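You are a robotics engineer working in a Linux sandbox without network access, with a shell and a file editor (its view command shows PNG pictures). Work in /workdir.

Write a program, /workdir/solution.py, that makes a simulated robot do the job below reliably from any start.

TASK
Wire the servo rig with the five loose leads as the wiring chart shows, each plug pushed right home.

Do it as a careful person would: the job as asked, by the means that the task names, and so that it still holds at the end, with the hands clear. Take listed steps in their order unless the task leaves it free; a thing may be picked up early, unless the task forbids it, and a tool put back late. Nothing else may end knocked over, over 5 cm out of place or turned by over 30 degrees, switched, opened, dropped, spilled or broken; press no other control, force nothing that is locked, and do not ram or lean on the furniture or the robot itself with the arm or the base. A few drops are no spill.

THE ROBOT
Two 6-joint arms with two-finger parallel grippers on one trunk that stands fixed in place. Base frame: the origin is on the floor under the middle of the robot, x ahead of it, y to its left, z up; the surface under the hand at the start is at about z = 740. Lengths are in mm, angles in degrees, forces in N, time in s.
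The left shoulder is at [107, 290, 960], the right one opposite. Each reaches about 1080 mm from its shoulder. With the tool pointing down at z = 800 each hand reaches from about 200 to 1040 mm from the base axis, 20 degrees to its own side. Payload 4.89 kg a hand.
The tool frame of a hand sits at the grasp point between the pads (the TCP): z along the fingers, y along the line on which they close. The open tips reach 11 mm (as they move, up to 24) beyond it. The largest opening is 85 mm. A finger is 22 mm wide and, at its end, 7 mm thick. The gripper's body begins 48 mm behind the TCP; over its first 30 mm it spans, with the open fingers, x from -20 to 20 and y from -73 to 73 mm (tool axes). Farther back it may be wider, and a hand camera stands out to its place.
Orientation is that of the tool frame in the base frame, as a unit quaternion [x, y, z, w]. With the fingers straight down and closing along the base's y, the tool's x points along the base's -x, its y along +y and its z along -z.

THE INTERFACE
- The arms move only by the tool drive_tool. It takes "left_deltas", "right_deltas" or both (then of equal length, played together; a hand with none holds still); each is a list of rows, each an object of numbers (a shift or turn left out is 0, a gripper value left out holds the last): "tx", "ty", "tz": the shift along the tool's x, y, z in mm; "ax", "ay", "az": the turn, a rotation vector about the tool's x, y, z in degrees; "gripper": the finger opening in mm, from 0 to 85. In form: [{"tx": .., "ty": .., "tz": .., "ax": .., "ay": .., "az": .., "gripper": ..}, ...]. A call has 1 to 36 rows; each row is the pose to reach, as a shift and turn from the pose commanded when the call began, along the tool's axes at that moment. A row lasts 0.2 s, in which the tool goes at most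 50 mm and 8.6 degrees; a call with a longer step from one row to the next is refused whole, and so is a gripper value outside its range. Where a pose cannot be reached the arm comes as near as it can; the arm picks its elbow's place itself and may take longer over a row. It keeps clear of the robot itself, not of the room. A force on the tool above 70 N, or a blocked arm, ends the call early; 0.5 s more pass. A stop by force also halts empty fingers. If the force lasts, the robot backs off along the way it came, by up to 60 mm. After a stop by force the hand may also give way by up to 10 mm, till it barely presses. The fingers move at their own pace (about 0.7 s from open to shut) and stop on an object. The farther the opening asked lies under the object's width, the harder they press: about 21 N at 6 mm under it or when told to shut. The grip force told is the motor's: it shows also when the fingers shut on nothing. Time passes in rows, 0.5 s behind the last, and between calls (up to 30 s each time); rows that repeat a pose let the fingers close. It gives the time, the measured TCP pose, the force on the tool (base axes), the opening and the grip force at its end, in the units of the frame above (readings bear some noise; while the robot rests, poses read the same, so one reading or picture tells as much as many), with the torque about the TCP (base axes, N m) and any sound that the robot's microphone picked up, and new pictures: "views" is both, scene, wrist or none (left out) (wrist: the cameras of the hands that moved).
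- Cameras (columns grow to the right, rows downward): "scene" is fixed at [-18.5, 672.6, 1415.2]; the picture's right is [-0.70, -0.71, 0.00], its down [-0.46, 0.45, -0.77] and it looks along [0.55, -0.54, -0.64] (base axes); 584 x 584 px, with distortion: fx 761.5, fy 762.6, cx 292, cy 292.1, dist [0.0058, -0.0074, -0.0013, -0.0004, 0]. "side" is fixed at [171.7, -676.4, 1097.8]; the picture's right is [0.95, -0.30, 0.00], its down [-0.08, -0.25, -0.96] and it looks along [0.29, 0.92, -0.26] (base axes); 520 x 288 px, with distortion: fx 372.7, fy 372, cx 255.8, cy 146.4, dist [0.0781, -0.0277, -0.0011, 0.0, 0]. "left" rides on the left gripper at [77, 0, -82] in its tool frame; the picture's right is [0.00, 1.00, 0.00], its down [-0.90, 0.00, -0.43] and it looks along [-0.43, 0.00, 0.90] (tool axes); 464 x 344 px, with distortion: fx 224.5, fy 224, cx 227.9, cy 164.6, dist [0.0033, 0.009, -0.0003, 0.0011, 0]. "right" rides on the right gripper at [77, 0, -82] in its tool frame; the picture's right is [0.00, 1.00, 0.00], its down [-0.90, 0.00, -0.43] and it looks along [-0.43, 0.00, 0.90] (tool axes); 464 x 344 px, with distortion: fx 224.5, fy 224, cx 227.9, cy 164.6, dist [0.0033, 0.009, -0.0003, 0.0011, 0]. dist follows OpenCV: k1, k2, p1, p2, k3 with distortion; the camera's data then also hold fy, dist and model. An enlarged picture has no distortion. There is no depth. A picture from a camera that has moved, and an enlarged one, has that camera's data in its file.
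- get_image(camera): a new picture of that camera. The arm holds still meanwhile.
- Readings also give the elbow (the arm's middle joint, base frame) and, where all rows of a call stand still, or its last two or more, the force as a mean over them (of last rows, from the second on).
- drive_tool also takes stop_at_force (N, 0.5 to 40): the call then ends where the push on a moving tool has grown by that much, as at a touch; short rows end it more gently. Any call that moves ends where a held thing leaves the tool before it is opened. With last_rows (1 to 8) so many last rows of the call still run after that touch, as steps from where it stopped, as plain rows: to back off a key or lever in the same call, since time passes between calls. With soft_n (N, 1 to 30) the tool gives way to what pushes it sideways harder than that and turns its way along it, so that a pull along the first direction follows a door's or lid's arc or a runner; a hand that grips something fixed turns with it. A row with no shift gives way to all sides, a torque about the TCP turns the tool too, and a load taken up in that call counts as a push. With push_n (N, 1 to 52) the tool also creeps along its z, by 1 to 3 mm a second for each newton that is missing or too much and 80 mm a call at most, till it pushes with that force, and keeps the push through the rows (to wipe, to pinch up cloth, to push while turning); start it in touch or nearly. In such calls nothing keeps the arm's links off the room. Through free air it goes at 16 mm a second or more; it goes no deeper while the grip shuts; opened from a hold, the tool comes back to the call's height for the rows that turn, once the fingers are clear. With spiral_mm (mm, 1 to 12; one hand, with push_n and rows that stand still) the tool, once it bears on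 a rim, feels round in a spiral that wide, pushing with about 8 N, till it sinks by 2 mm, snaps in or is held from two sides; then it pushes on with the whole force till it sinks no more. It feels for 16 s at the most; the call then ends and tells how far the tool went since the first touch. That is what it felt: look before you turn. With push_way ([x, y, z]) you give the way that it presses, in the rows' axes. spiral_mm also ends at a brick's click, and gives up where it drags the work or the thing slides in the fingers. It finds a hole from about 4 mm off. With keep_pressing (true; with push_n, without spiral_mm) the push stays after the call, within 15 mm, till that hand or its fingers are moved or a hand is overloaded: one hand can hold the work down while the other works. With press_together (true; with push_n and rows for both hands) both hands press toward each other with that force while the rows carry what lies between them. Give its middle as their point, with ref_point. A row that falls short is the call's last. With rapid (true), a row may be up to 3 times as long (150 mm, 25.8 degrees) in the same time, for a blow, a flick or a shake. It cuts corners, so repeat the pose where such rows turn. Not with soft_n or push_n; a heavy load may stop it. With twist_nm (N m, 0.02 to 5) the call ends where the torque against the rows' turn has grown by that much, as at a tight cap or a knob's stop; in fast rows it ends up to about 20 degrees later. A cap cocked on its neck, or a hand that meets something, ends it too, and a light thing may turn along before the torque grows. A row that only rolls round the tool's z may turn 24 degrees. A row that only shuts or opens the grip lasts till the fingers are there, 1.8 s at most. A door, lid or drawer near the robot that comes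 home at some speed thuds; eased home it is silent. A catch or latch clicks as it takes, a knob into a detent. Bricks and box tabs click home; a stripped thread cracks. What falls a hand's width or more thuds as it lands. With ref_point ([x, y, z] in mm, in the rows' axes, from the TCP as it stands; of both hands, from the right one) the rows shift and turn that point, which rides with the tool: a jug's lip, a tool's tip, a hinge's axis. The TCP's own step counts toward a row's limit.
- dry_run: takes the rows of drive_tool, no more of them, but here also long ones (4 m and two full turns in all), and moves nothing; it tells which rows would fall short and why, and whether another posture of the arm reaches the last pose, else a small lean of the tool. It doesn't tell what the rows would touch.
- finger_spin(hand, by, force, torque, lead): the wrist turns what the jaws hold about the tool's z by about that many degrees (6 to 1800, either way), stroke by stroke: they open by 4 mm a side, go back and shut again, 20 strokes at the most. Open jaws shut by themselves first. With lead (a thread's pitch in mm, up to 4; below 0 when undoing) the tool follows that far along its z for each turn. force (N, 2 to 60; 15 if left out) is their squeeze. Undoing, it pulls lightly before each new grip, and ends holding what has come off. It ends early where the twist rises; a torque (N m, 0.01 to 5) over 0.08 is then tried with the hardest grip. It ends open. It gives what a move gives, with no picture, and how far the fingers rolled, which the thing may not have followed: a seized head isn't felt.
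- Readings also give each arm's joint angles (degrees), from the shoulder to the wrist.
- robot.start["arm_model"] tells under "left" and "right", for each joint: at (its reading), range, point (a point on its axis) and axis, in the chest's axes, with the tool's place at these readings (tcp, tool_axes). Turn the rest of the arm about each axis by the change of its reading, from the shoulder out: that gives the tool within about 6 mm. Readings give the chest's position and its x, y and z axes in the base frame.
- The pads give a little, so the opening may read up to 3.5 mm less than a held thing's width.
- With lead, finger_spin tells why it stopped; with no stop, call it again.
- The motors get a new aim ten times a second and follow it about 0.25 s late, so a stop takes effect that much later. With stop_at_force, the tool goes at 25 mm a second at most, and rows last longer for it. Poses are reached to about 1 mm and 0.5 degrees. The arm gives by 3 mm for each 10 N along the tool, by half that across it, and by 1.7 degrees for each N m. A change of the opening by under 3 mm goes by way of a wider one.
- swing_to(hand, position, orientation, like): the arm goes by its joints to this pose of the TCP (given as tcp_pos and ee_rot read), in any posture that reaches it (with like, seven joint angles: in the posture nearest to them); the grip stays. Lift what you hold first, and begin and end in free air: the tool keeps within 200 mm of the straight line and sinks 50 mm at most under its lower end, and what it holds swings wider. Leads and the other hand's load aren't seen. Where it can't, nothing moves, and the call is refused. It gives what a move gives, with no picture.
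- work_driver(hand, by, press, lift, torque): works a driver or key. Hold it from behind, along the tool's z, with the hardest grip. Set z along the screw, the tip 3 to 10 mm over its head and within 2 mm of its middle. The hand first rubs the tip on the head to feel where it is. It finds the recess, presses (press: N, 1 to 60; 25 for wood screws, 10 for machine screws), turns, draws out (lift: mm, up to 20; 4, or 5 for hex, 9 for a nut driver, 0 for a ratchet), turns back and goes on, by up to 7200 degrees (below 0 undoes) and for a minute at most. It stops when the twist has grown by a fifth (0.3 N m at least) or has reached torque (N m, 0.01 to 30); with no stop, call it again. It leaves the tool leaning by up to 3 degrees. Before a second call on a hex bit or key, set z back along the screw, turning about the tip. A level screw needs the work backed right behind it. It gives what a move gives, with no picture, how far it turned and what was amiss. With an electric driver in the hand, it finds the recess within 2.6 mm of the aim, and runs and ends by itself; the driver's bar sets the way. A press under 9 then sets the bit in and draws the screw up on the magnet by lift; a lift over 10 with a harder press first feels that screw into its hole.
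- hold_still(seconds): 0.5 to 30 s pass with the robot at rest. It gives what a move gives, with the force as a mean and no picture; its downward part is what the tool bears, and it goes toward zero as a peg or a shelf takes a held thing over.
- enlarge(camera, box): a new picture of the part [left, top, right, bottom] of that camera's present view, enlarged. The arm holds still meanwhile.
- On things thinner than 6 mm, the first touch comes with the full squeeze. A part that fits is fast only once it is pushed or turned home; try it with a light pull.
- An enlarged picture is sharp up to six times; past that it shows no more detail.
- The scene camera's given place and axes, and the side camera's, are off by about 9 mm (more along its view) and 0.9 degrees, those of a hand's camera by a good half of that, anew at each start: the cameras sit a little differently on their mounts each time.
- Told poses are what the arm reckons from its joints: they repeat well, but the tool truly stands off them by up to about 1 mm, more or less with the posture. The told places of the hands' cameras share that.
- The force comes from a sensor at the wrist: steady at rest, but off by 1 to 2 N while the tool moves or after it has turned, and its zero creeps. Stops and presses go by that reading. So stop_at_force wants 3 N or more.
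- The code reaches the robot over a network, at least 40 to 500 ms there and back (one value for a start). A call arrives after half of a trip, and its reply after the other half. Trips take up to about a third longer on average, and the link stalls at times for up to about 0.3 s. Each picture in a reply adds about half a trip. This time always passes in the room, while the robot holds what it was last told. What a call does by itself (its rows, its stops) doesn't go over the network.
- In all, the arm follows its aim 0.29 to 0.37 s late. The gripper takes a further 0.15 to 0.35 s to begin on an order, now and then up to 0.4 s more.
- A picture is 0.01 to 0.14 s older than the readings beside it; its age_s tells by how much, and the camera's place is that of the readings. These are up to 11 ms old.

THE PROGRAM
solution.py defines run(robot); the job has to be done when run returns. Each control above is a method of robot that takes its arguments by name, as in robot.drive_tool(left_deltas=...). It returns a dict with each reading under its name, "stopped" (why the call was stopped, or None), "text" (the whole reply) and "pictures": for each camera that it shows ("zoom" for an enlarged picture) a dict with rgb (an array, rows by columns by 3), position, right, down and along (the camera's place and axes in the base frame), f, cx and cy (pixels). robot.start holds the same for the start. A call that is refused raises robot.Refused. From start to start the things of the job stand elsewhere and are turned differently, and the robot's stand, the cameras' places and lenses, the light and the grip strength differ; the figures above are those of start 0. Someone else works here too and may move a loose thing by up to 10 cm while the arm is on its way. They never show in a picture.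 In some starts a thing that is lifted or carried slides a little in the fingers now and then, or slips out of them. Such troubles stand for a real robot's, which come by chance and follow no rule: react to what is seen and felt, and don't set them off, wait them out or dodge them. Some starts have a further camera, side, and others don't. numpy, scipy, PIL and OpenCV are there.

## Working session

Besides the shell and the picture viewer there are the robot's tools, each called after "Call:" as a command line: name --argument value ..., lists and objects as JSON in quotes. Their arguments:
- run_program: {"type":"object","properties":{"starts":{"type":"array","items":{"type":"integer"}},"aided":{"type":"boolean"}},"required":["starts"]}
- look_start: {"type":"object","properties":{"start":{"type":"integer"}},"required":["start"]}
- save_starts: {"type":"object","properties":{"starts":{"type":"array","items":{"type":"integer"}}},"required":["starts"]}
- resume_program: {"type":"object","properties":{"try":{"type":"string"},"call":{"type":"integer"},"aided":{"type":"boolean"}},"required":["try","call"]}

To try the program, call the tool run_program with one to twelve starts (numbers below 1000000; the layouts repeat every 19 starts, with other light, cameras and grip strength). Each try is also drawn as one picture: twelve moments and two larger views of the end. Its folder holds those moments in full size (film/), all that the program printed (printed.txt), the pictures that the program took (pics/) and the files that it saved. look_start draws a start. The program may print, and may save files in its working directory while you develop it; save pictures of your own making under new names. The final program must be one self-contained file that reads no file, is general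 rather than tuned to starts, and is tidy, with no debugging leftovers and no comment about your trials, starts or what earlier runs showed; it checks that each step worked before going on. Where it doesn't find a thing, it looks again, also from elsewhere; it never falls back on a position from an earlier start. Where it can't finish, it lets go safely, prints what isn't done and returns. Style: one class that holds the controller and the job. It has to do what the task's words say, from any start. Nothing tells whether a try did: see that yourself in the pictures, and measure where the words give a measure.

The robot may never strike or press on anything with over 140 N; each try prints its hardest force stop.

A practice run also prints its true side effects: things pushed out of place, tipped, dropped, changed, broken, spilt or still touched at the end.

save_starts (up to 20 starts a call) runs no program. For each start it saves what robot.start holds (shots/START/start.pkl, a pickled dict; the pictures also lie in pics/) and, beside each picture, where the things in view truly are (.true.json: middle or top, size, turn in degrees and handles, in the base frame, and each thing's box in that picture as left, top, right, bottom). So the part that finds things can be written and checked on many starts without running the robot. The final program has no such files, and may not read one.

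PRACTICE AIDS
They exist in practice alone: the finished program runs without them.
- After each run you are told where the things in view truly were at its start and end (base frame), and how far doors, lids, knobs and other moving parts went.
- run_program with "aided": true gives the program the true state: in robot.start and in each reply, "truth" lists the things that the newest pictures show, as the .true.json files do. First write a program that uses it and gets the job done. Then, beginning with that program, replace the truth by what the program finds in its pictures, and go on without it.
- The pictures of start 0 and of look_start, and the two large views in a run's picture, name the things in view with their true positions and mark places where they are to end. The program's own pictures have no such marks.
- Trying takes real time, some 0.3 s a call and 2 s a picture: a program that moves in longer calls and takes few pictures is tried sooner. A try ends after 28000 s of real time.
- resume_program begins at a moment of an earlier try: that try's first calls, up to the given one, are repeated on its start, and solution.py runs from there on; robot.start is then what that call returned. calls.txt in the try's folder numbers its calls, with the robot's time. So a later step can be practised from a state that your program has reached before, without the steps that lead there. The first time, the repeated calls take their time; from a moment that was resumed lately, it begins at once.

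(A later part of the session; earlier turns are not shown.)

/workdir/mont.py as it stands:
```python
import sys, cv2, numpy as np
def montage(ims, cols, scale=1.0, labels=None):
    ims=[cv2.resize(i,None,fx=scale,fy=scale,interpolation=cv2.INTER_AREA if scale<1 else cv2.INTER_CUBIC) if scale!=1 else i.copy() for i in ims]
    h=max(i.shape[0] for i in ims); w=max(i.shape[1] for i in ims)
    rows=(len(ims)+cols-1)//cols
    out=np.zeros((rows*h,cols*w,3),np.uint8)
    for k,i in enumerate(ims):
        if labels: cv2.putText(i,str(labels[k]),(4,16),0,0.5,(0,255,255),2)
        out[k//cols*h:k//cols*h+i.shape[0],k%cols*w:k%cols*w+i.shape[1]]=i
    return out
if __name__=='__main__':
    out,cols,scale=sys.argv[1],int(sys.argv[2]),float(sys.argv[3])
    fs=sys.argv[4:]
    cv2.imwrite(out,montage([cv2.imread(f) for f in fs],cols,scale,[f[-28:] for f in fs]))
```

View /workdir/v/a.png

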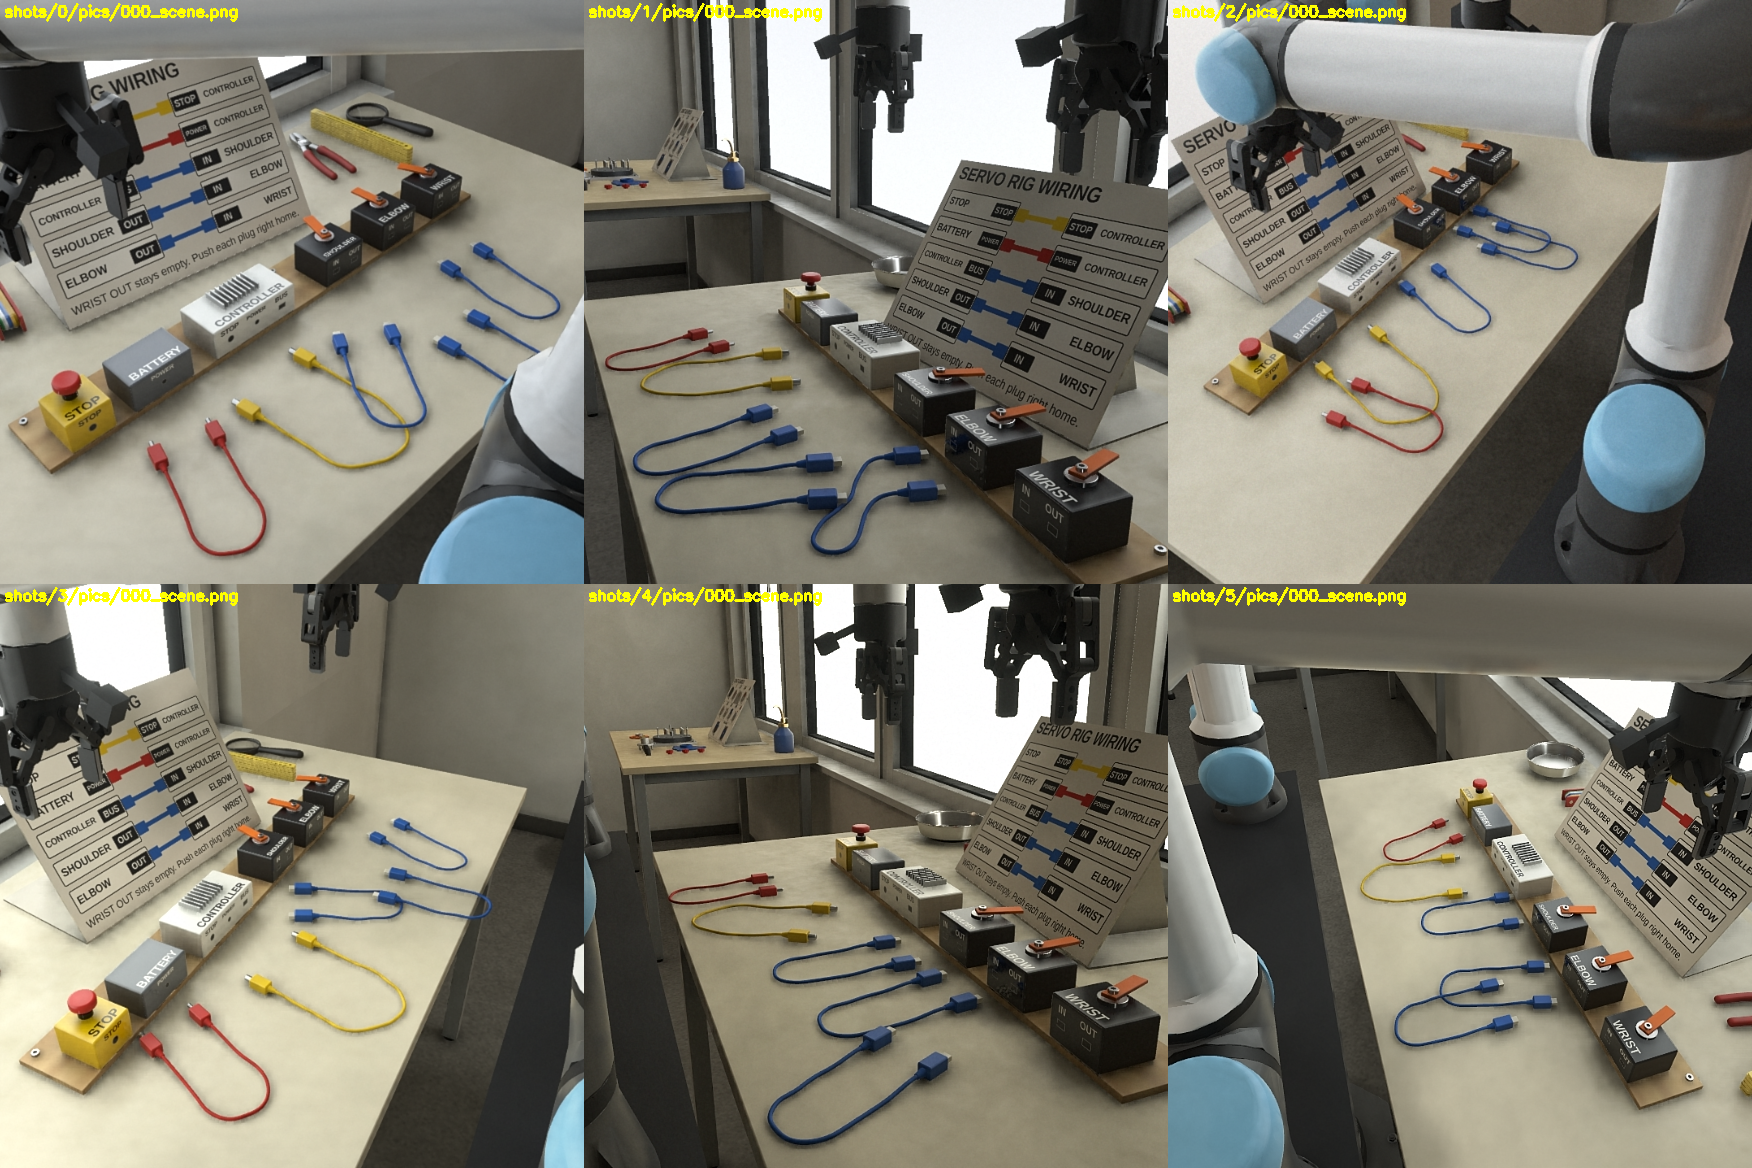

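View /workdir/v/b.png

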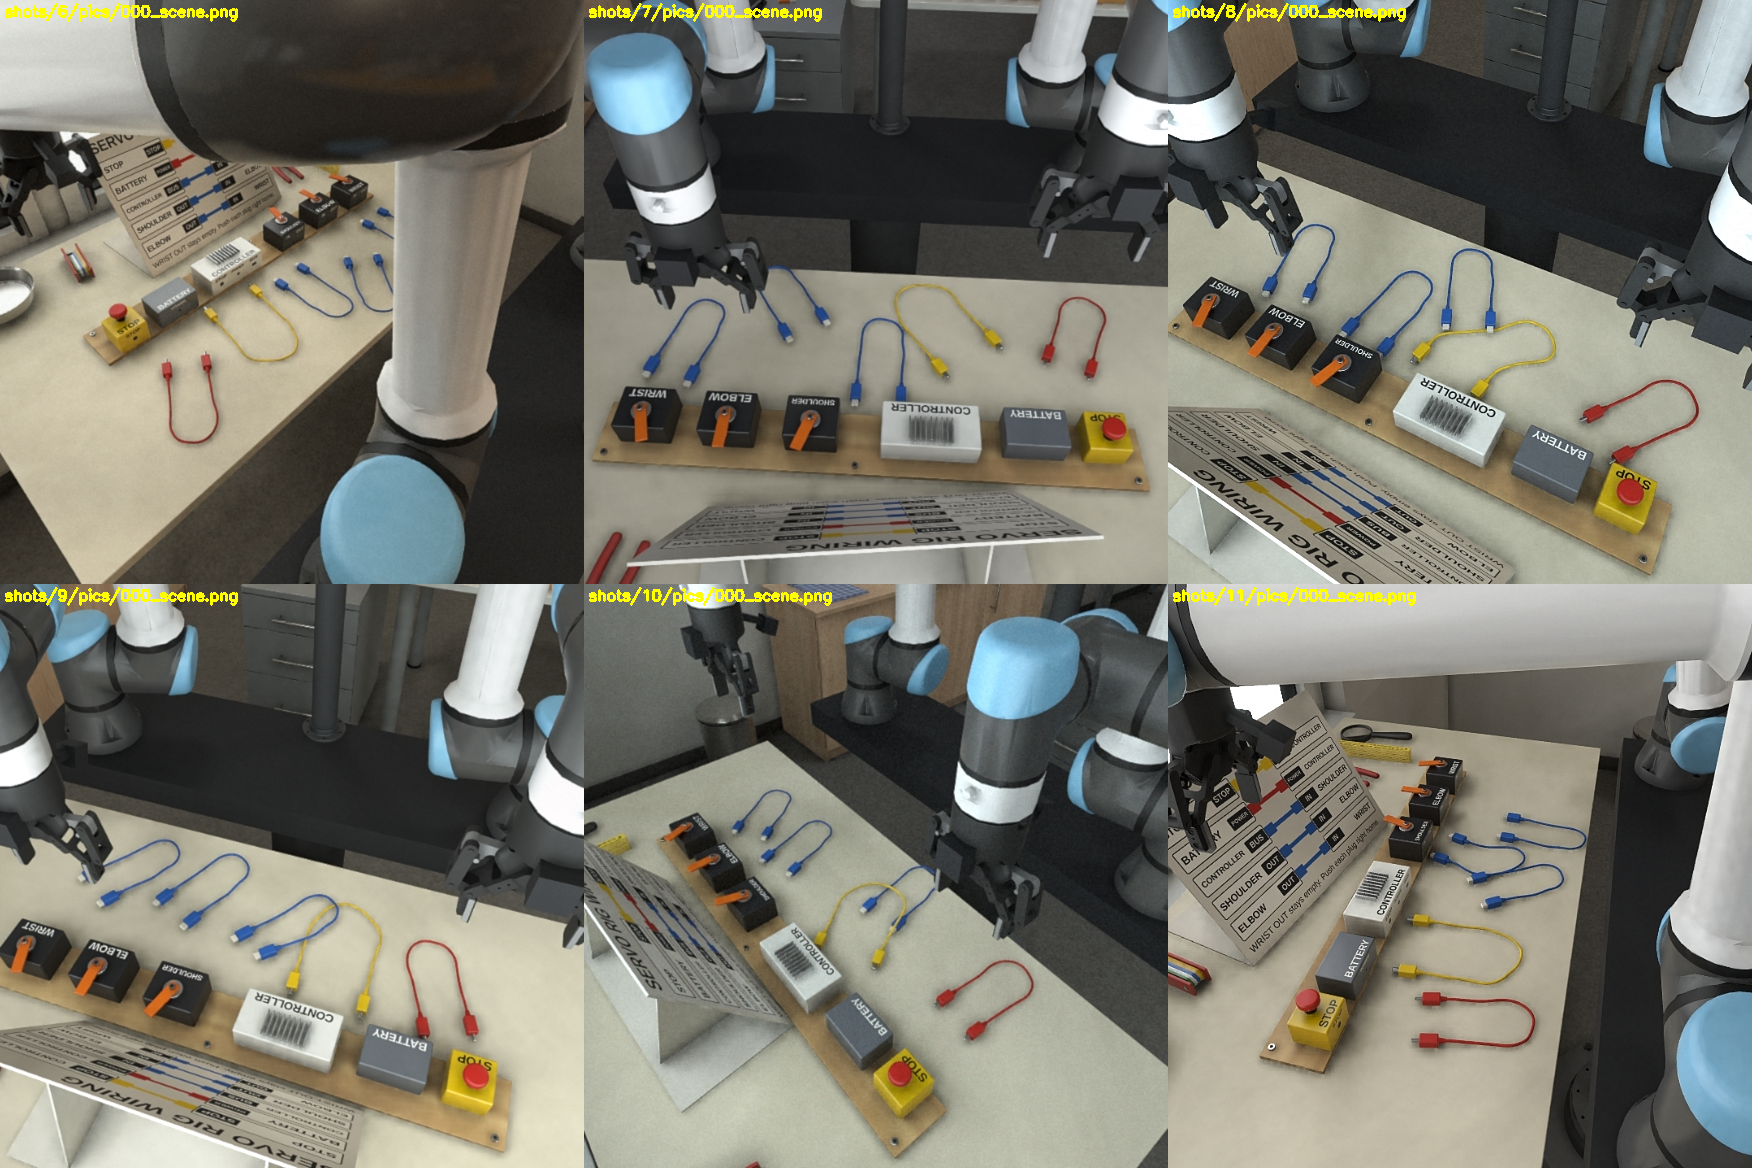

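View /workdir/v/c.png

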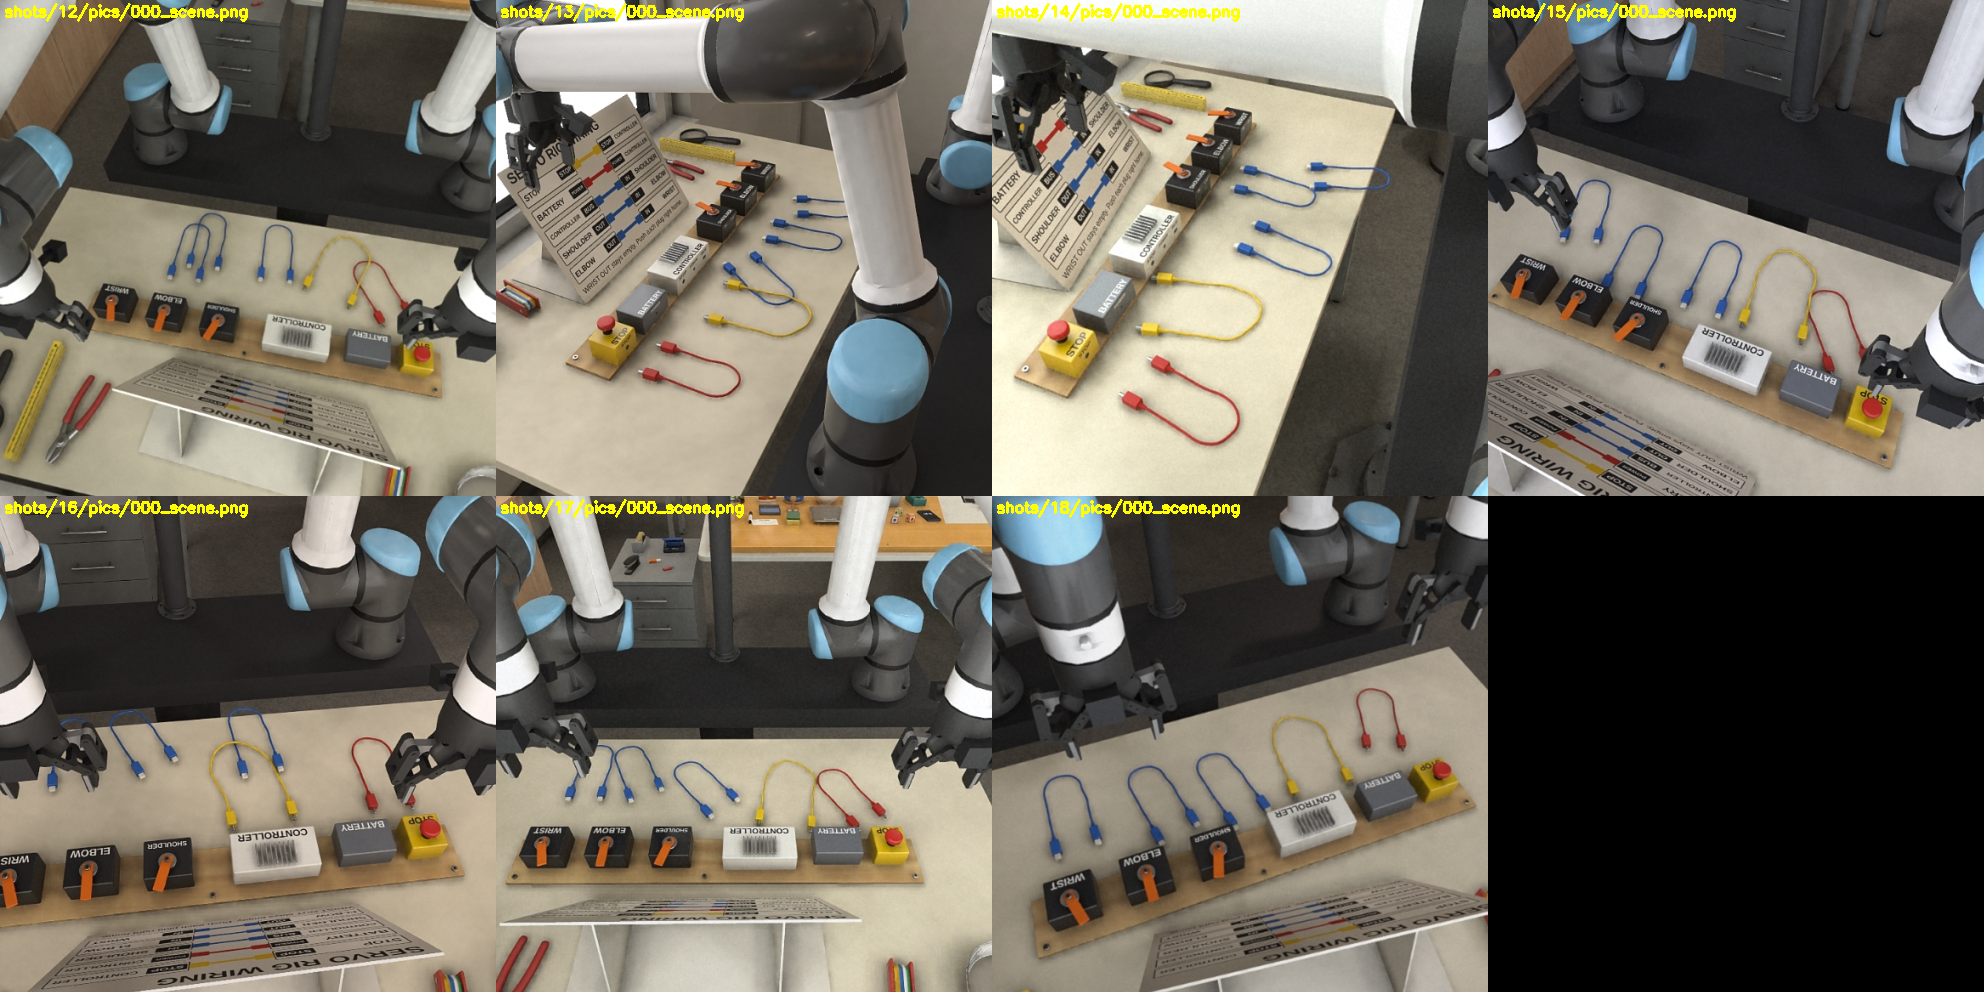

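```bash
cd /workdir; python3 -c "
import pickle,json,glob
for n in range(19):
    s=pickle.load(open(f'shots/{n}/start.pkl','rb'))
    th={}
    for f in glob.glob(f'shots/{n}/pics/*.true.json'):
        for t in json.load(open(f))['things']:
            th[(t['name'],tuple(t['centre']))]=t
    print(n,list(s['pictures']),s['left_tcp_pos'],s['left_ee_rot'],s['right_tcp_pos'],s['right_ee_rot'],s['chest position'])
    print('   cams',[(c,p['rgb'].shape[:2],p['f'],p['model']) for c,p in s['pictures'].items()])
    print('   ',' '.join(f\"{k[0][0]}({k[1][0]:.0f},{k[1][1]:.0f},{k[1][2]:.0f};{t.get('yaw',0):.0f},{t.get('tilt',0)})\" for k,t in sorted(th.items(),key=lambda kv:-kv[0][1][1]) if 'plug' in k[0]))
    print('   ',[k for k in th if 'plug' not in k[0] and 'lead' not in k[0]])
"
python3 mont.py v/a.png 4 1 shots/{1,2,3,4,5,7}/pics/000_{right,left}.png
```

```text
0 ['scene', 'right', 'left', 'side'] [493.5, 434.5, 1070.2] [0.0, 1.0, 0.0, 0.0] [597.9, -116.0, 1068.1] [-0.002, 1.0, 0.0, 0.0] [-0.0, -0.2, 960.0]
   cams [('scene', (584, 584), 761.5, 'radial'), ('right', (344, 464), 224.5, 'radial'), ('left', (344, 464), 224.5, 'radial'), ('side', (288, 520), 372.7, 'radial')]
    r(491,400,747;-106,90) r(471,332,747;-106,90) y(470,282,747;-82,90) y(485,173,747;-83,90) b(469,123,747;-124,88) b(433,62,747;-121,90) b(366,29,747;-87,90) b(370,-41,747;-87,90) b(463,-106,747;-97,90) b(455,-176,747;-97,90)
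    [('rig stop button', (598.0, 435.0, 813.0))]
1 ['scene', 'right', 'left', 'side'] [613.2, 160.9, 1063.1] [0.0, 1.0, -0.001, 0.0] [625.2, -284.0, 1047.0] [0.0, 1.0, 0.0, -0.001] [0.1, 0.1, 960.0]
   cams [('scene', (584, 584), 739.1, 'radial'), ('right', (344, 464), 224.5, 'radial'), ('left', (344, 464), 224.5, 'radial'), ('side', (288, 520), 382.2, 'radial')]
    r(360,270,747;-76,90) r(376,202,747;-76,90) y(439,144,747;-101,90) y(418,36,747;-101,90) b(366,-39,747;-78,90) b(375,-104,747;-78,90) b(389,-175,747;-105,90) b(477,-197,747;-105,90) b(368,-240,747;-109,90) b(459,-265,747;-105,90)
    [('rig stop button', (548.0, 285.0, 813.0))]
2 ['scene', 'right', 'left', 'side'] [575.5, 370.0, 1093.5] [0.0, 1.0, 0.0, 0.0] [556.9, -62.5, 1041.3] [0.0, 1.0, 0.0, 0.0] [0.0, 0.1, 960.0]
   cams [('scene', (584, 584), 780.3, 'radial'), ('right', (344, 464), 224.5, 'radial'), ('left', (344, 464), 224.5, 'radial'), ('side', (288, 520), 381.5, 'radial')]
    r(496,432,747;-82,90) y(572,370,747;-102,90) r(505,363,747;-81,90) y(550,262,747;-102,90) b(574,148,747;-105,90) b(556,81,747;-105,90) b(512,-18,747;-80,90) b(578,-36,747;-82,90) b(524,-87,747;-80,90) b(586,-105,747;-82,90)
    [('rig stop button', (648.0, 435.0, 813.0))]
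3 ['scene', 'right', 'left', 'side'] [630.8, 269.5, 1042.6] [-0.001, 1.0, -0.001, 0.0] [530.5, -179.1, 1076.6] [0.0, 1.0, 0.0, 0.0] [0.1, -0.1, 960.0]
   cams [('scene', (584, 584), 646.0, 'radial'), ('right', (344, 464), 224.5, 'radial'), ('left', (344, 464), 224.5, 'radial'), ('side', (288, 520), 359.6, 'radial')]
    r(533,307,747;-110,90) r(509,242,747;-110,90) y(468,160,747;-98,90) y(453,51,747;-98,90) b(481,3,747;-63,90) b(512,-60,747;-63,90) b(384,-97,747;-85,90) b(391,-167,747;-85,90) b(461,-259,747;-108,90) b(439,-326,747;-108,90)
    [('rig stop button', (598.0, 335.0, 813.0))]
4 ['scene', 'right', 'left', 'side'] [527.1, 189.9, 1021.9] [0.0, 1.0, 0.0, 0.0] [516.9, -219.1, 1057.5] [0.001, 1.0, 0.0, 0.001] [0.1, -0.0, 959.9]
   cams [('scene', (584, 584), 697.3, 'radial'), ('right', (344, 464), 224.5, 'radial'), ('left', (344, 464), 224.5, 'radial'), ('side', (288, 520), 382.2, 'radial')]
    r(362,327,747;-92,90) r(360,258,747;-92,90) y(415,150,747;-124,90) y(354,58,747;-124,90) b(451,-6,747;-93,90) b(447,-76,747;-93,90) b(459,-124,747;-84,90) b(466,-193,747;-84,90) b(352,-227,747;-65,90) b(382,-291,747;-65,90)
    [('rig stop button', (548.0, 335.0, 813.0))]
5 ['scene', 'right', 'left', 'side'] [588.0, 327.5, 1079.1] [0.0, 1.0, -0.001, 0.0] [555.8, -263.0, 1082.9] [-0.001, 1.0, 0.0, 0.0] [0.1, 0.1, 960.2]
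   cams [('scene', (584, 584), 531.6, 'radial'), ('right', (344, 464), 224.5, 'radial'), ('left', (344, 464), 224.5, 'radial'), ('side', (288, 520), 354.8, 'radial')]
    r(444,307,747;-74,90) r(463,239,747;-74,90) y(427,179,747;-100,90) y(408,70,747;-100,90) b(487,34,747;-98,90) b(477,-36,747;-98,90) b(478,-139,747;-106,90) b(394,-153,747;-92,88) b(459,-206,747;-106,90) b(389,-224,747;-91,90)
    [('rig stop button', (548.0, 335.0, 813.0))]
6 ['scene', 'right', 'left', 'side'] [627.7, 425.1, 1052.7] [0.0, 1.0, 0.001, 0.001] [533.1, -173.7, 1008.2] [0.0, 1.0, 0.0, 0.0] [0.0, 0.1, 960.0]
   cams [('scene', (584, 584), 464.4, 'radial'), ('right', (344, 464), 224.5, 'radial'), ('left', (344, 464), 224.5, 'radial'), ('side', (288, 520), 344.5, 'radial')]
    r(526,379,747;-121,90) r(490,318,747;-121,90) y(576,239,747;-97,90) y(563,130,747;-97,90) b(538,77,747;-88,90) b(540,7,747;-88,90) b(481,-78,747;-126,90) b(441,-135,747;-126,90) b(539,-227,747;-85,90) b(545,-296,747;-85,90)
    [('rig stop button', (648.0, 385.0, 813.0))]
7 ['scene', 'right', 'left', 'side'] [604.0, 226.1, 1113.5] [0.0, 1.0, 0.0, 0.0] [623.6, -192.7, 1017.8] [0.0, 1.0, 0.0, -0.001] [-0.1, 0.1, 959.9]
   cams [('scene', (584, 584), 594.9, 'radial'), ('right', (344, 464), 224.5, 'radial'), ('left', (344, 464), 224.5, 'radial'), ('side', (288, 520), 327.3, 'radial')]
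    r(505,349,747;-111,90) r(480,284,747;-111,90) y(455,195,747;-56,90) y(517,104,747;-56,90) b(573,43,747;-91,90) b(572,-27,747;-91,90) b(422,-97,747;-57,90) b(461,-156,747;-57,90) b(554,-288,747;-101,90) b(540,-357,747;-101,90)
    [('rig stop button', (648.0, 335.0, 813.0))]
8 ['scene', 'right', 'left', 'side'] [594.1, 374.1, 1114.6] [0.0, 1.0, 0.0, 0.0] [615.3, -101.6, 1052.7] [0.0, 1.0, 0.001, 0.001] [0.1, 0.1, 960.0]
   cams [('scene', (584, 584), 615.4, 'radial'), ('right', (344, 464), 224.5, 'radial'), ('left', (344, 464), 224.5, 'radial'), ('side', (288, 520), 382.2, 'radial')]
    r(524,365,747;-126,90) r(483,309,747;-126,90) y(524,146,747;-99,90) b(402,106,747;-66,90) b(430,42,747;-66,90) y(506,38,747;-99,90) b(522,-16,747;-95,90) b(516,-86,747;-95,90) b(488,-184,747;-74,90) b(507,-251,747;-74,90)
    [('rig stop button', (598.0, 385.0, 813.0))]
9 ['scene', 'right', 'left', 'side'] [522.8, 350.6, 1104.0] [0.001, 1.0, 0.0, 0.0] [540.8, -147.2, 1021.5] [0.0, 1.0, 0.0, 0.001] [-0.1, 0.1, 960.0]
   cams [('scene', (584, 584), 592.5, 'radial'), ('right', (344, 464), 224.5, 'radial'), ('left', (344, 464), 224.5, 'radial'), ('side', (288, 520), 344.2, 'radial')]
    r(446,381,747;-69,90) r(471,315,747;-69,90) y(463,224,747;-89,90) y(458,114,747;-86,90) b(421,59,747;-138,89) b(400,11,747;-129,90) b(401,-80,747;-114,90) b(372,-144,747;-114,90) b(405,-230,747;-123,90) b(366,-289,747;-123,90)
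    [('rig stop button', (548.0, 385.0, 813.0))]
10 ['scene', 'right', 'left', 'side'] [520.5, 351.8, 1031.9] [0.0, 1.0, 0.0, 0.0] [527.0, -191.2, 1068.2] [0.0, 1.0, -0.001, 0.0] [-0.1, -0.1, 960.0]
   cams [('scene', (584, 584), 501.8, 'radial'), ('right', (344, 464), 224.5, 'radial'), ('left', (344, 464), 224.5, 'radial'), ('side', (288, 520), 329.0, 'radial')]
    r(494,389,747;-93,90) r(491,319,747;-93,90) y(526,191,747;-59,90) b(447,154,747;-78,90) y(582,96,747;-59,90) b(461,86,747;-78,90) b(520,-84,747;-71,90) b(543,-150,747;-71,90) b(506,-214,747;-56,90) b(546,-272,747;-56,90)
    [('rig stop button', (648.0, 385.0, 813.0))]
11 ['scene', 'right', 'left', 'side'] [601.4, 305.8, 1085.0] [0.001, 1.0, 0.0, 0.0] [642.5, -217.2, 1093.1] [0.0, 1.0, 0.001, 0.0] [-0.1, 0.2, 960.0]
   cams [('scene', (584, 584), 555.5, 'radial'), ('right', (344, 464), 224.5, 'radial'), ('left', (344, 464), 224.5, 'radial'), ('side', (288, 520), 382.2, 'radial')]
    r(388,315,747;-76,90) r(405,246,747;-76,90) y(455,206,747;-84,90) y(468,96,747;-84,90) b(356,22,747;-55,90) b(396,-36,747;-55,90) b(480,-72,747;-105,90) b(461,-139,747;-105,90) b(368,-168,747;-90,90) b(368,-238,747;-90,90)
    [('rig stop button', (548.0, 335.0, 813.0))]
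12 ['scene', 'right', 'left', 'side'] [647.7, 231.5, 1071.7] [0.0, 1.0, 0.0, 0.0] [712.4, -345.6, 1018.5] [0.0, 1.0, -0.001, 0.002] [-0.1, -0.1, 960.1]
   cams [('scene', (584, 584), 517.8, 'radial'), ('right', (344, 464), 224.5, 'radial'), ('left', (344, 464), 224.5, 'radial'), ('side', (288, 520), 379.7, 'radial')]
    r(414,274,747;-60,90) r(449,213,747;-60,90) y(418,149,747;-106,89) y(389,43,747;-106,90) b(378,-1,747;-85,90) b(385,-71,747;-85,90) b(376,-179,747;-86,90) b(418,-216,747;-87,90) b(382,-249,747;-86,90) b(422,-285,747;-87,90)
    [('pliers', (789.0, -377.0, 748.0))]
13 ['scene', 'right', 'left', 'side'] [666.9, 266.3, 1056.8] [0.0, 1.0, 0.0, -0.001] [510.6, -231.9, 1092.2] [0.001, 1.0, 0.0, 0.0] [0.1, -0.1, 960.0]
   cams [('scene', (584, 584), 727.9, 'radial'), ('right', (344, 464), 224.5, 'radial'), ('left', (344, 464), 224.5, 'radial'), ('side', (288, 520), 353.0, 'radial')]
    r(451,356,747;-86,90) r(456,286,747;-86,90) y(411,183,747;-84,90) y(424,73,747;-83,90) b(456,27,747;-120,90) b(420,-33,747;-120,90) b(414,-109,747;-82,90) b(424,-179,747;-82,90) b(387,-239,747;-68,90) b(413,-303,747;-68,90)
    [('rig stop button', (548.0, 335.0, 813.0))]
14 ['scene', 'right', 'left', 'side'] [626.6, 208.3, 1092.4] [0.0, 1.0, 0.0, -0.001] [682.6, -300.9, 1025.6] [0.0, 1.0, 0.0, 0.0] [-0.1, 0.3, 960.0]
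   cams [('scene', (584, 584), 629.0, 'radial'), ('right', (344, 464), 224.5, 'radial'), ('left', (344, 464), 224.5, 'radial'), ('side', (288, 520), 382.2, 'radial')]
    r(519,316,747;-98,90) r(510,246,747;-98,90) y(556,194,747;-75,90) y(584,88,747;-75,90) b(479,-32,747;-97,90) b(470,-102,747;-97,90) b(551,-193,747;-85,90) b(557,-263,747;-85,90) b(400,-264,747;-68,90) b(426,-328,747;-68,90)
    [('rig stop button', (648.0, 285.0, 813.0))]
15 ['scene', 'right', 'left', 'side'] [619.8, 350.8, 1061.5] [0.0, 1.0, 0.0, 0.0] [567.5, -190.3, 1071.1] [0.0, 1.0, 0.001, -0.001] [0.0, 0.0, 960.1]
   cams [('scene', (584, 584), 621.7, 'radial'), ('right', (344, 464), 224.5, 'radial'), ('left', (344, 464), 224.5, 'radial'), ('side', (288, 520), 382.2, 'radial')]
    r(435,308,747;-55,90) r(476,251,747;-55,90) y(435,189,747;-82,88) y(445,77,747;-84,90) b(445,29,747;-86,90) b(450,-40,747;-86,90) b(469,-131,747;-83,90) b(478,-200,747;-82,90) b(387,-275,747;-71,90) b(410,-342,747;-71,90)
    [('rig stop button', (548.0, 335.0, 813.0))]
16 ['scene', 'right', 'left', 'side'] [613.0, 307.7, 1040.0] [0.0, 1.0, 0.0, 0.0] [540.3, -150.1, 1014.2] [0.0, 1.0, 0.0, 0.0] [0.0, -0.1, 960.0]
   cams [('scene', (584, 584), 594.3, 'radial'), ('right', (344, 464), 224.5, 'radial'), ('left', (344, 464), 224.5, 'radial'), ('side', (288, 520), 326.4, 'radial')]
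    r(449,399,747;-89,90) r(451,329,747;-89,90) y(448,182,747;-85,90) b(340,174,747;-83,90) b(349,105,747;-83,90) y(458,72,747;-85,90) b(298,-30,747;-63,90) b(330,-93,747;-63,90) b(334,-179,747;-85,90) b(340,-248,747;-85,90)
    [('rig stop button', (548.0, 385.0, 813.0))]
17 ['scene', 'right', 'left', 'side'] [585.7, 338.0, 1022.8] [0.0, 1.0, 0.0, 0.0] [605.7, -207.8, 1071.9] [0.0, 1.0, 0.0, 0.001] [0.0, 0.0, 960.0]
   cams [('scene', (584, 584), 505.5, 'radial'), ('right', (344, 464), 224.5, 'radial'), ('left', (344, 464), 224.5, 'radial'), ('side', (288, 520), 313.0, 'radial')]
    r(438,346,747;-62,90) r(470,284,747;-62,90) y(470,197,747;-99,90) y(452,89,747;-99,90) b(395,29,747;-51,90) b(439,-26,747;-51,90) b(363,-139,747;-64,90) b(394,-202,747;-64,90) b(387,-263,747;-89,90) b(388,-333,747;-89,90)
    [('rig stop button', (548.0, 335.0, 813.0))]
18 ['scene', 'right', 'left', 'side'] [493.8, 263.9, 1112.1] [0.0, 1.0, -0.001, -0.001] [527.4, -190.7, 1104.7] [0.0, 1.0, 0.0, -0.001] [-0.1, -0.0, 960.1]
   cams [('scene', (584, 584), 619.3, 'radial'), ('right', (344, 464), 224.5, 'radial'), ('left', (344, 464), 224.5, 'radial'), ('side', (288, 520), 382.2, 'radial')]
    r(426,342,747;-111,90) r(402,276,747;-111,90) y(463,202,747;-94,90) y(454,93,747;-94,90) b(464,29,747;-79,90) b(478,-40,747;-79,90) b(449,-103,747;-78,90) b(462,-171,747;-78,90) b(422,-273,747;-87,90) b(426,-343,747;-87,90)
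    [('rig stop button', (548.0, 335.0, 813.0))]
```

View /workdir/v/a.png

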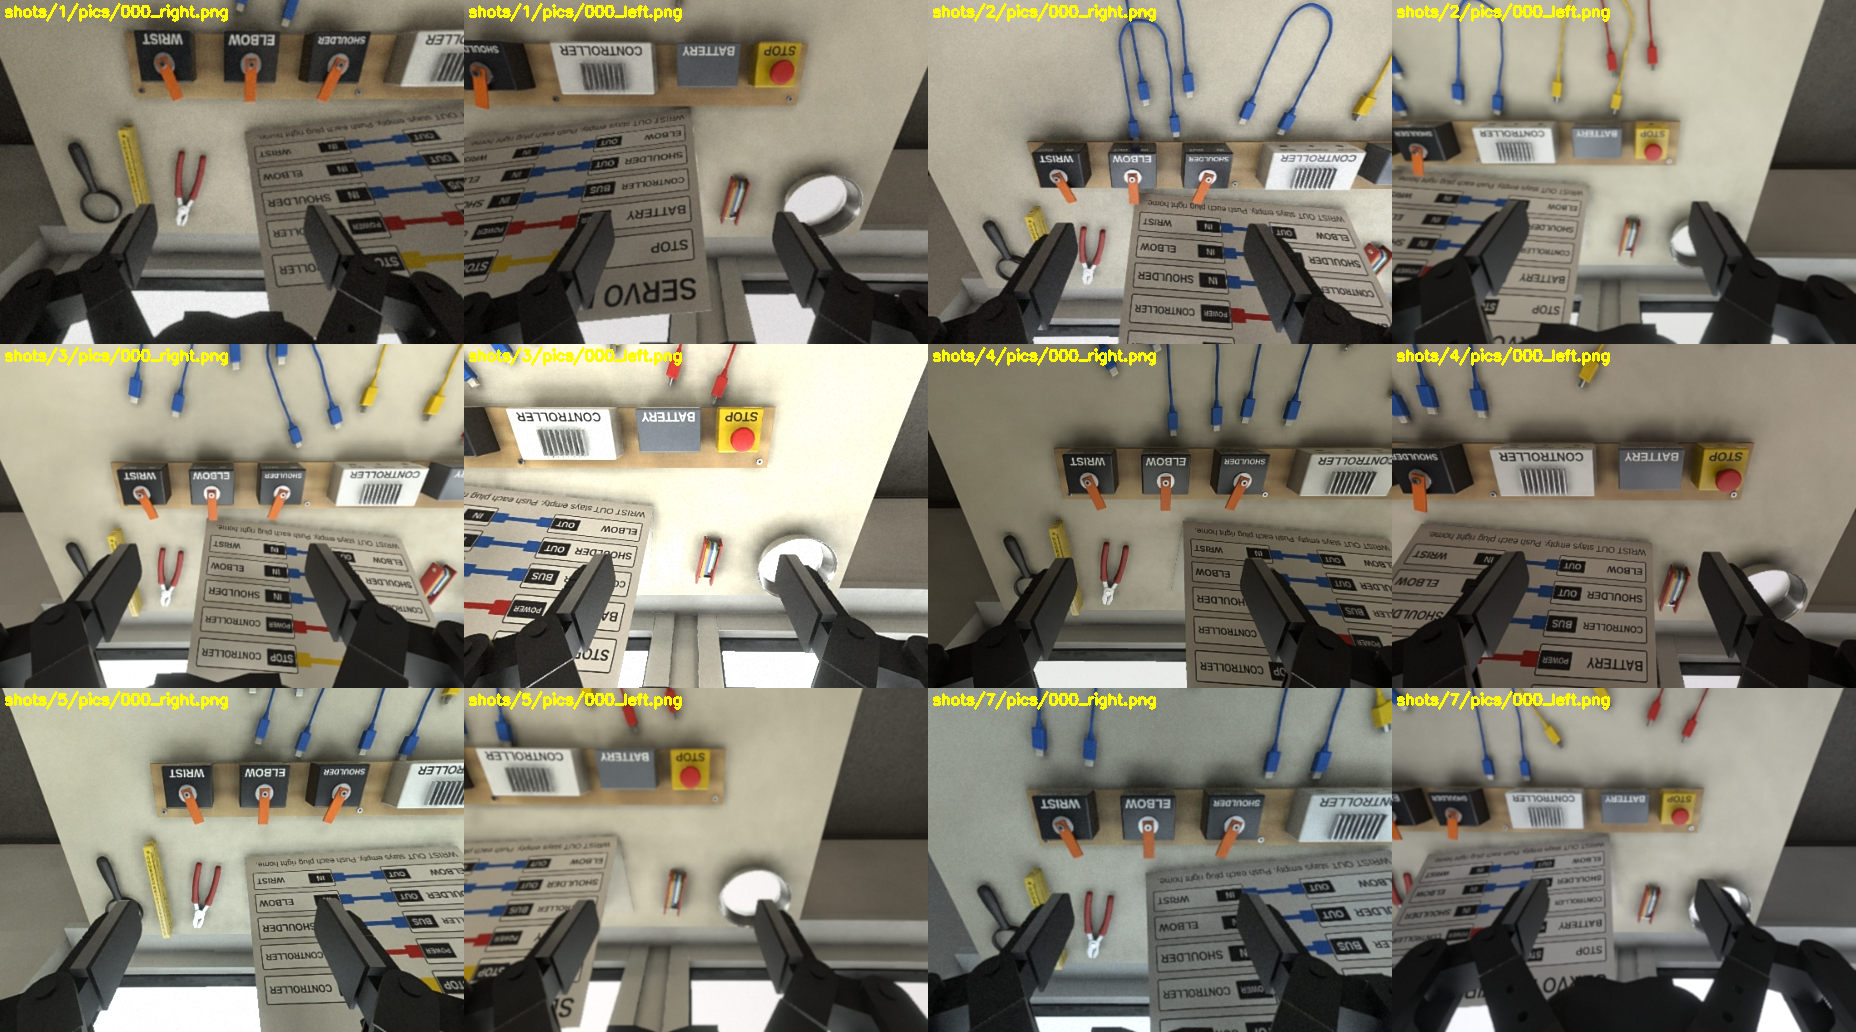

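```bash
cd /workdir; cat > lib0.py <<'E'
import numpy as np, cv2, pickle, time
from scipy.spatial.transform import Rotation as Rot
DOWN=np.array([[-1.,0,0],[0,1,0],[0,0,-1]])
def ori(yaw=0,tilt=0,roll=0):
    # tilt>0: fingers point forward
    return Rot.from_euler('z',yaw,degrees=True).as_matrix()@Rot.from_euler('x',roll,degrees=True).as_matrix()@Rot.from_euler('y',-tilt,degrees=True).as_matrix()@DOWN
class X:
    def __init__(s,robot):
        s.r=robot; s.last=dict(robot.start); s.log=[]
    def upd(s,r):
        s.last.update(r); return r
    def pose(s,h):
        return np.array(s.last[h+'_tcp_pos'],float),Rot.from_quat(s.last[h+'_ee_rot']).as_matrix()
    def move(s,h,p,R=None,grip=None,step=40,hold=0,**kw):
        p0,R0=s.pose(h)
        if R is None:R=R0
        d=R0.T@(np.array(p,float)-p0); rv=Rot.from_matrix(R0.T@R).as_rotvec(degrees=True)
        n=int(max(1,np.ceil(np.linalg.norm(d)/step),np.ceil(np.linalg.norm(rv)/8)))
        rows=[]
        for k in list(range(1,n+1))+[n]*hold:
            row=dict(zip(('tx','ty','tz','ax','ay','az'),map(float,np.r_[d,rv]*k/n)))
            if grip is not None: row['gripper']=grip
            rows.append(row)
        return s.upd(s.r.drive_tool(**{h+'_deltas':rows},**kw))
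    def pic(s,cam,tag,box=None):
        r=s.r.get_image(camera=cam) if box is None else s.r.enlarge(camera=cam,box=box)
        s.upd(r)
        p=list(r['pictures'].values())[0]
        cv2.imwrite(tag+'.png',p['rgb'][...,::-1])
        pickle.dump(r,open(tag+'.pkl','wb'))
        print(tag,p['rgb'].shape,{k:v for k,v in p.items() if k!='rgb'})
        return r
E
cat lib0.py > solution.py; cat >> solution.py <<'E'
def run(robot):
    x=X(robot)
    r=x.move('right',[480,-100,900],ori(0,30)); print(r['text'])
    x.pic('right','a0')
    r=x.move('right',[510,-140,820],ori(0,40)); print(r['text'])
    x.pic('right','a1')
    r=x.pic('right','a2',[150,90,310,210]); print(r['text'])
    x.move('right',[463,-106,830],ori(0,0))
    x.pic('right','a3')
    x.pic('right','a4',[170,90,290,190])
    x.move('right',[463,-106,900],ori(180,40) if 0 else ori(0,0))
    x.move('right',[463,-300,1000],ori(0,0))
    x.move('left',[450,400,900],ori(0,30))
    x.move('left',[510,400,820],ori(0,40))
    x.pic('left','b1')
    x.pic('left','b2',[100,90,360,210])
    x.move('left',[510,200,820],ori(0,40))
    x.pic('left','b3')
    x.pic('left','b4',[100,90,360,210])
    x.move('left',[471,305,830],ori(0,0))
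    x.pic('left','b5')
    x.pic('left','b6',[160,90,300,200])
    x.move('left',[400,250,1000],ori(0,0))
    x.pic('left','b7')
    print(robot.start.keys())
E
```

```text
(no output)
```

Call:
run_program --starts '[0]' --aided true

```text
start 0: the program ran to its end; ended at 26 s after 22 calls; force stops 0; side effects: none; picture: runs/002_start0/film.png
truly, at the start (base frame, mm): yellow lead middle [371.0, 213.0, 743.0]; yellow plug middle [470.0, 282.0, 747.0], turned -82.0 degrees; yellow plug middle [485.0, 173.0, 747.0], turned -83.0 degrees; red lead middle [391.0, 393.0, 743.0]; red plug middle [491.0, 400.0, 747.0], turned -106.0 degrees; red plug middle [471.0, 332.0, 747.0], turned -106.0 degrees; blue lead middle [373.0, 142.0, 745.0]; blue plug middle [469.0, 123.0, 747.0], turned -124.0 degrees; blue plug middle [433.0, 62.0, 747.0], turned -121.0 degrees; blue lead middle [275.0, -11.0, 743.0]; blue plug middle [366.0, 29.0, 747.0], turned -87.0 degrees; blue plug middle [370.0, -41.0, 747.0], turned -87.0 degrees; blue lead middle [366.0, -130.0, 743.0]; blue plug middle [463.0, -106.0, 747.0], turned -97.0 degrees; blue plug middle [455.0, -176.0, 747.0], turned -97.0 degrees; rig stop button middle [598.0, 435.0, 813.0], slid to -0.0 (shut 0.0, open 5.0)
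truly, at the end (base frame, mm): yellow lead middle [371.0, 213.0, 743.0]; yellow plug middle [470.0, 282.0, 747.0], turned -82.0 degrees; yellow plug middle [485.0, 173.0, 747.0], turned -83.0 degrees; red lead middle [391.0, 393.0, 743.0]; red plug middle [491.0, 400.0, 747.0], turned -106.0 degrees; red plug middle [471.0, 332.0, 747.0], turned -106.0 degrees; blue lead middle [373.0, 142.0, 745.0]; blue plug middle [469.0, 123.0, 747.0], turned -124.0 degrees; blue plug middle [433.0, 62.0, 747.0], turned -121.0 degrees; blue lead middle [275.0, -11.0, 743.0]; blue plug middle [366.0, 29.0, 747.0], turned -87.0 degrees; blue plug middle [370.0, -41.0, 747.0], turned -87.0 degrees; blue lead middle [366.0, -130.0, 743.0]; blue plug middle [463.0, -106.0, 747.0], turned -97.0 degrees; blue plug middle [455.0, -176.0, 747.0], turned -97.0 degrees; rig stop button middle [598.0, 435.0, 813.0], slid to -0.0 (shut 0.0, open 5.0)
truly, parts that move: rig stop button slides from 0 (shut) to 5 (open) mm: -0 at the start, -0 to -0 on the way, -0 at the end
9.8, 832.5]), 'right': array([-0.0017,  1.    ,  0.0011]), 'down': array([ 4.138e-01, -3.000e-04,  9.104e-01]), 'along': array([ 0.9103,  0.002 , -0.4138]), 'f': 224.5, 'cx': 227.9, 'cy': 164.6, 'fy': 224.0, 'dist': array([ 0.0033,  0.009 , -0.0003,  0.0011,  0.    ]), 'model': 'radial', 'age_s': 0.021}
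b2 (348, 464, 3) {'position': array([398.8, 399.8, 832.5]), 'right': array([-0.0018,  1.    ,  0.0013]), 'down': array([ 4.134e-01, -4.000e-04,  9.106e-01]), 'along': array([ 0.9105,  0.0021, -0.4134]), 'f': 401.5, 'cx': 228.5, 'cy': 200.1, 'age_s': 0.046}
b3 (344, 464, 3) {'position': array([397.2, 201.4, 831.6]), 'right': array([ 0.0043,  1.    , -0.0034]), 'down': array([0.4083, 0.0014, 0.9128]), 'along': array([ 0.9128, -0.0053, -0.4083]), 'f': 224.5, 'cx': 227.9, 'cy': 164.6, 'fy': 224.0, 'dist': array([ 0.0033,  0.009 , -0.0003,  0.0011,  0.    ]), 'model': 'radial', 'age_s': 0.037}
b4 (348, 464, 3) {'position': array([397.2, 201.4, 831.6]), 'right': array([ 0.0045,  1.    , -0.0036]), 'down': array([0.4084, 0.0015, 0.9128]), 'along': array([ 0.9128, -0.0056, -0.4084]), 'f': 401.5, 'cx': 228.5, 'cy': 200.1, 'age_s': 0.038}
b5 (344, 464, 3) {'position': array([393.8, 305.9, 911. ]), 'right': array([ 0.0023,  1.    , -0.0037]), 'down': array([ 9.037e-01, -4.000e-04,  4.280e-01]), 'along': array([ 0.428 , -0.0043, -0.9037]), 'f': 224.5, 'cx': 227.9, 'cy': 164.6, 'fy': 224.0, 'dist': array([ 0.0033,  0.009 , -0.0003,  0.0011,  0.    ]), 'model': 'radial', 'age_s': 0.046}
b6 (348, 464, 3) {'position': array([393.9, 305.8, 911. ]), 'right': array([ 0.0023,  1.    , -0.0034]), 'down': array([ 9.036e-01, -6.000e-04,  4.282e-01]), 'along': array([ 0.4282, -0.004 , -0.9036]), 'f': 708.7, 'cx': 225.5, 'cy': 235.8, 'age_s': 0.023}
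b7 (344, 464, 3) {'position': array([ 323. ,  250.5, 1080.9]), 'right': array([ 0.0021,  1.    , -0.0033]), 'down': array([ 9.034e-01, -5.000e-04,  4.286e-01]), 'along': array([ 0.4286, -0.004 , -0.9034]), 'f': 224.5, 'cx': 227.9, 'cy': 164.6, 'fy': 224.0, 'dist': array([ 0.0033,  0.009 , -0.0003,  0.0011,  0.    ]), 'model': 'radial', 'age_s': 0.021}
dict_keys(['stopped', 'text', 'clock', 'left_tcp_pos', 'left_ee_rot', 'left_contact_force', 'left_ft_torque', 'left_width', 'left_grip_force', 'left_joint angles', 'left_elbow', 'right_tcp_pos', 'right_ee_rot', 'right_contact_force', 'right_ft_torque', 'right_width', 'right_grip_force', 'right_joint angles', 'right_elbow', 'chest position', 'chest axes', 'truth', 'pictures', 'arm_model'])
```

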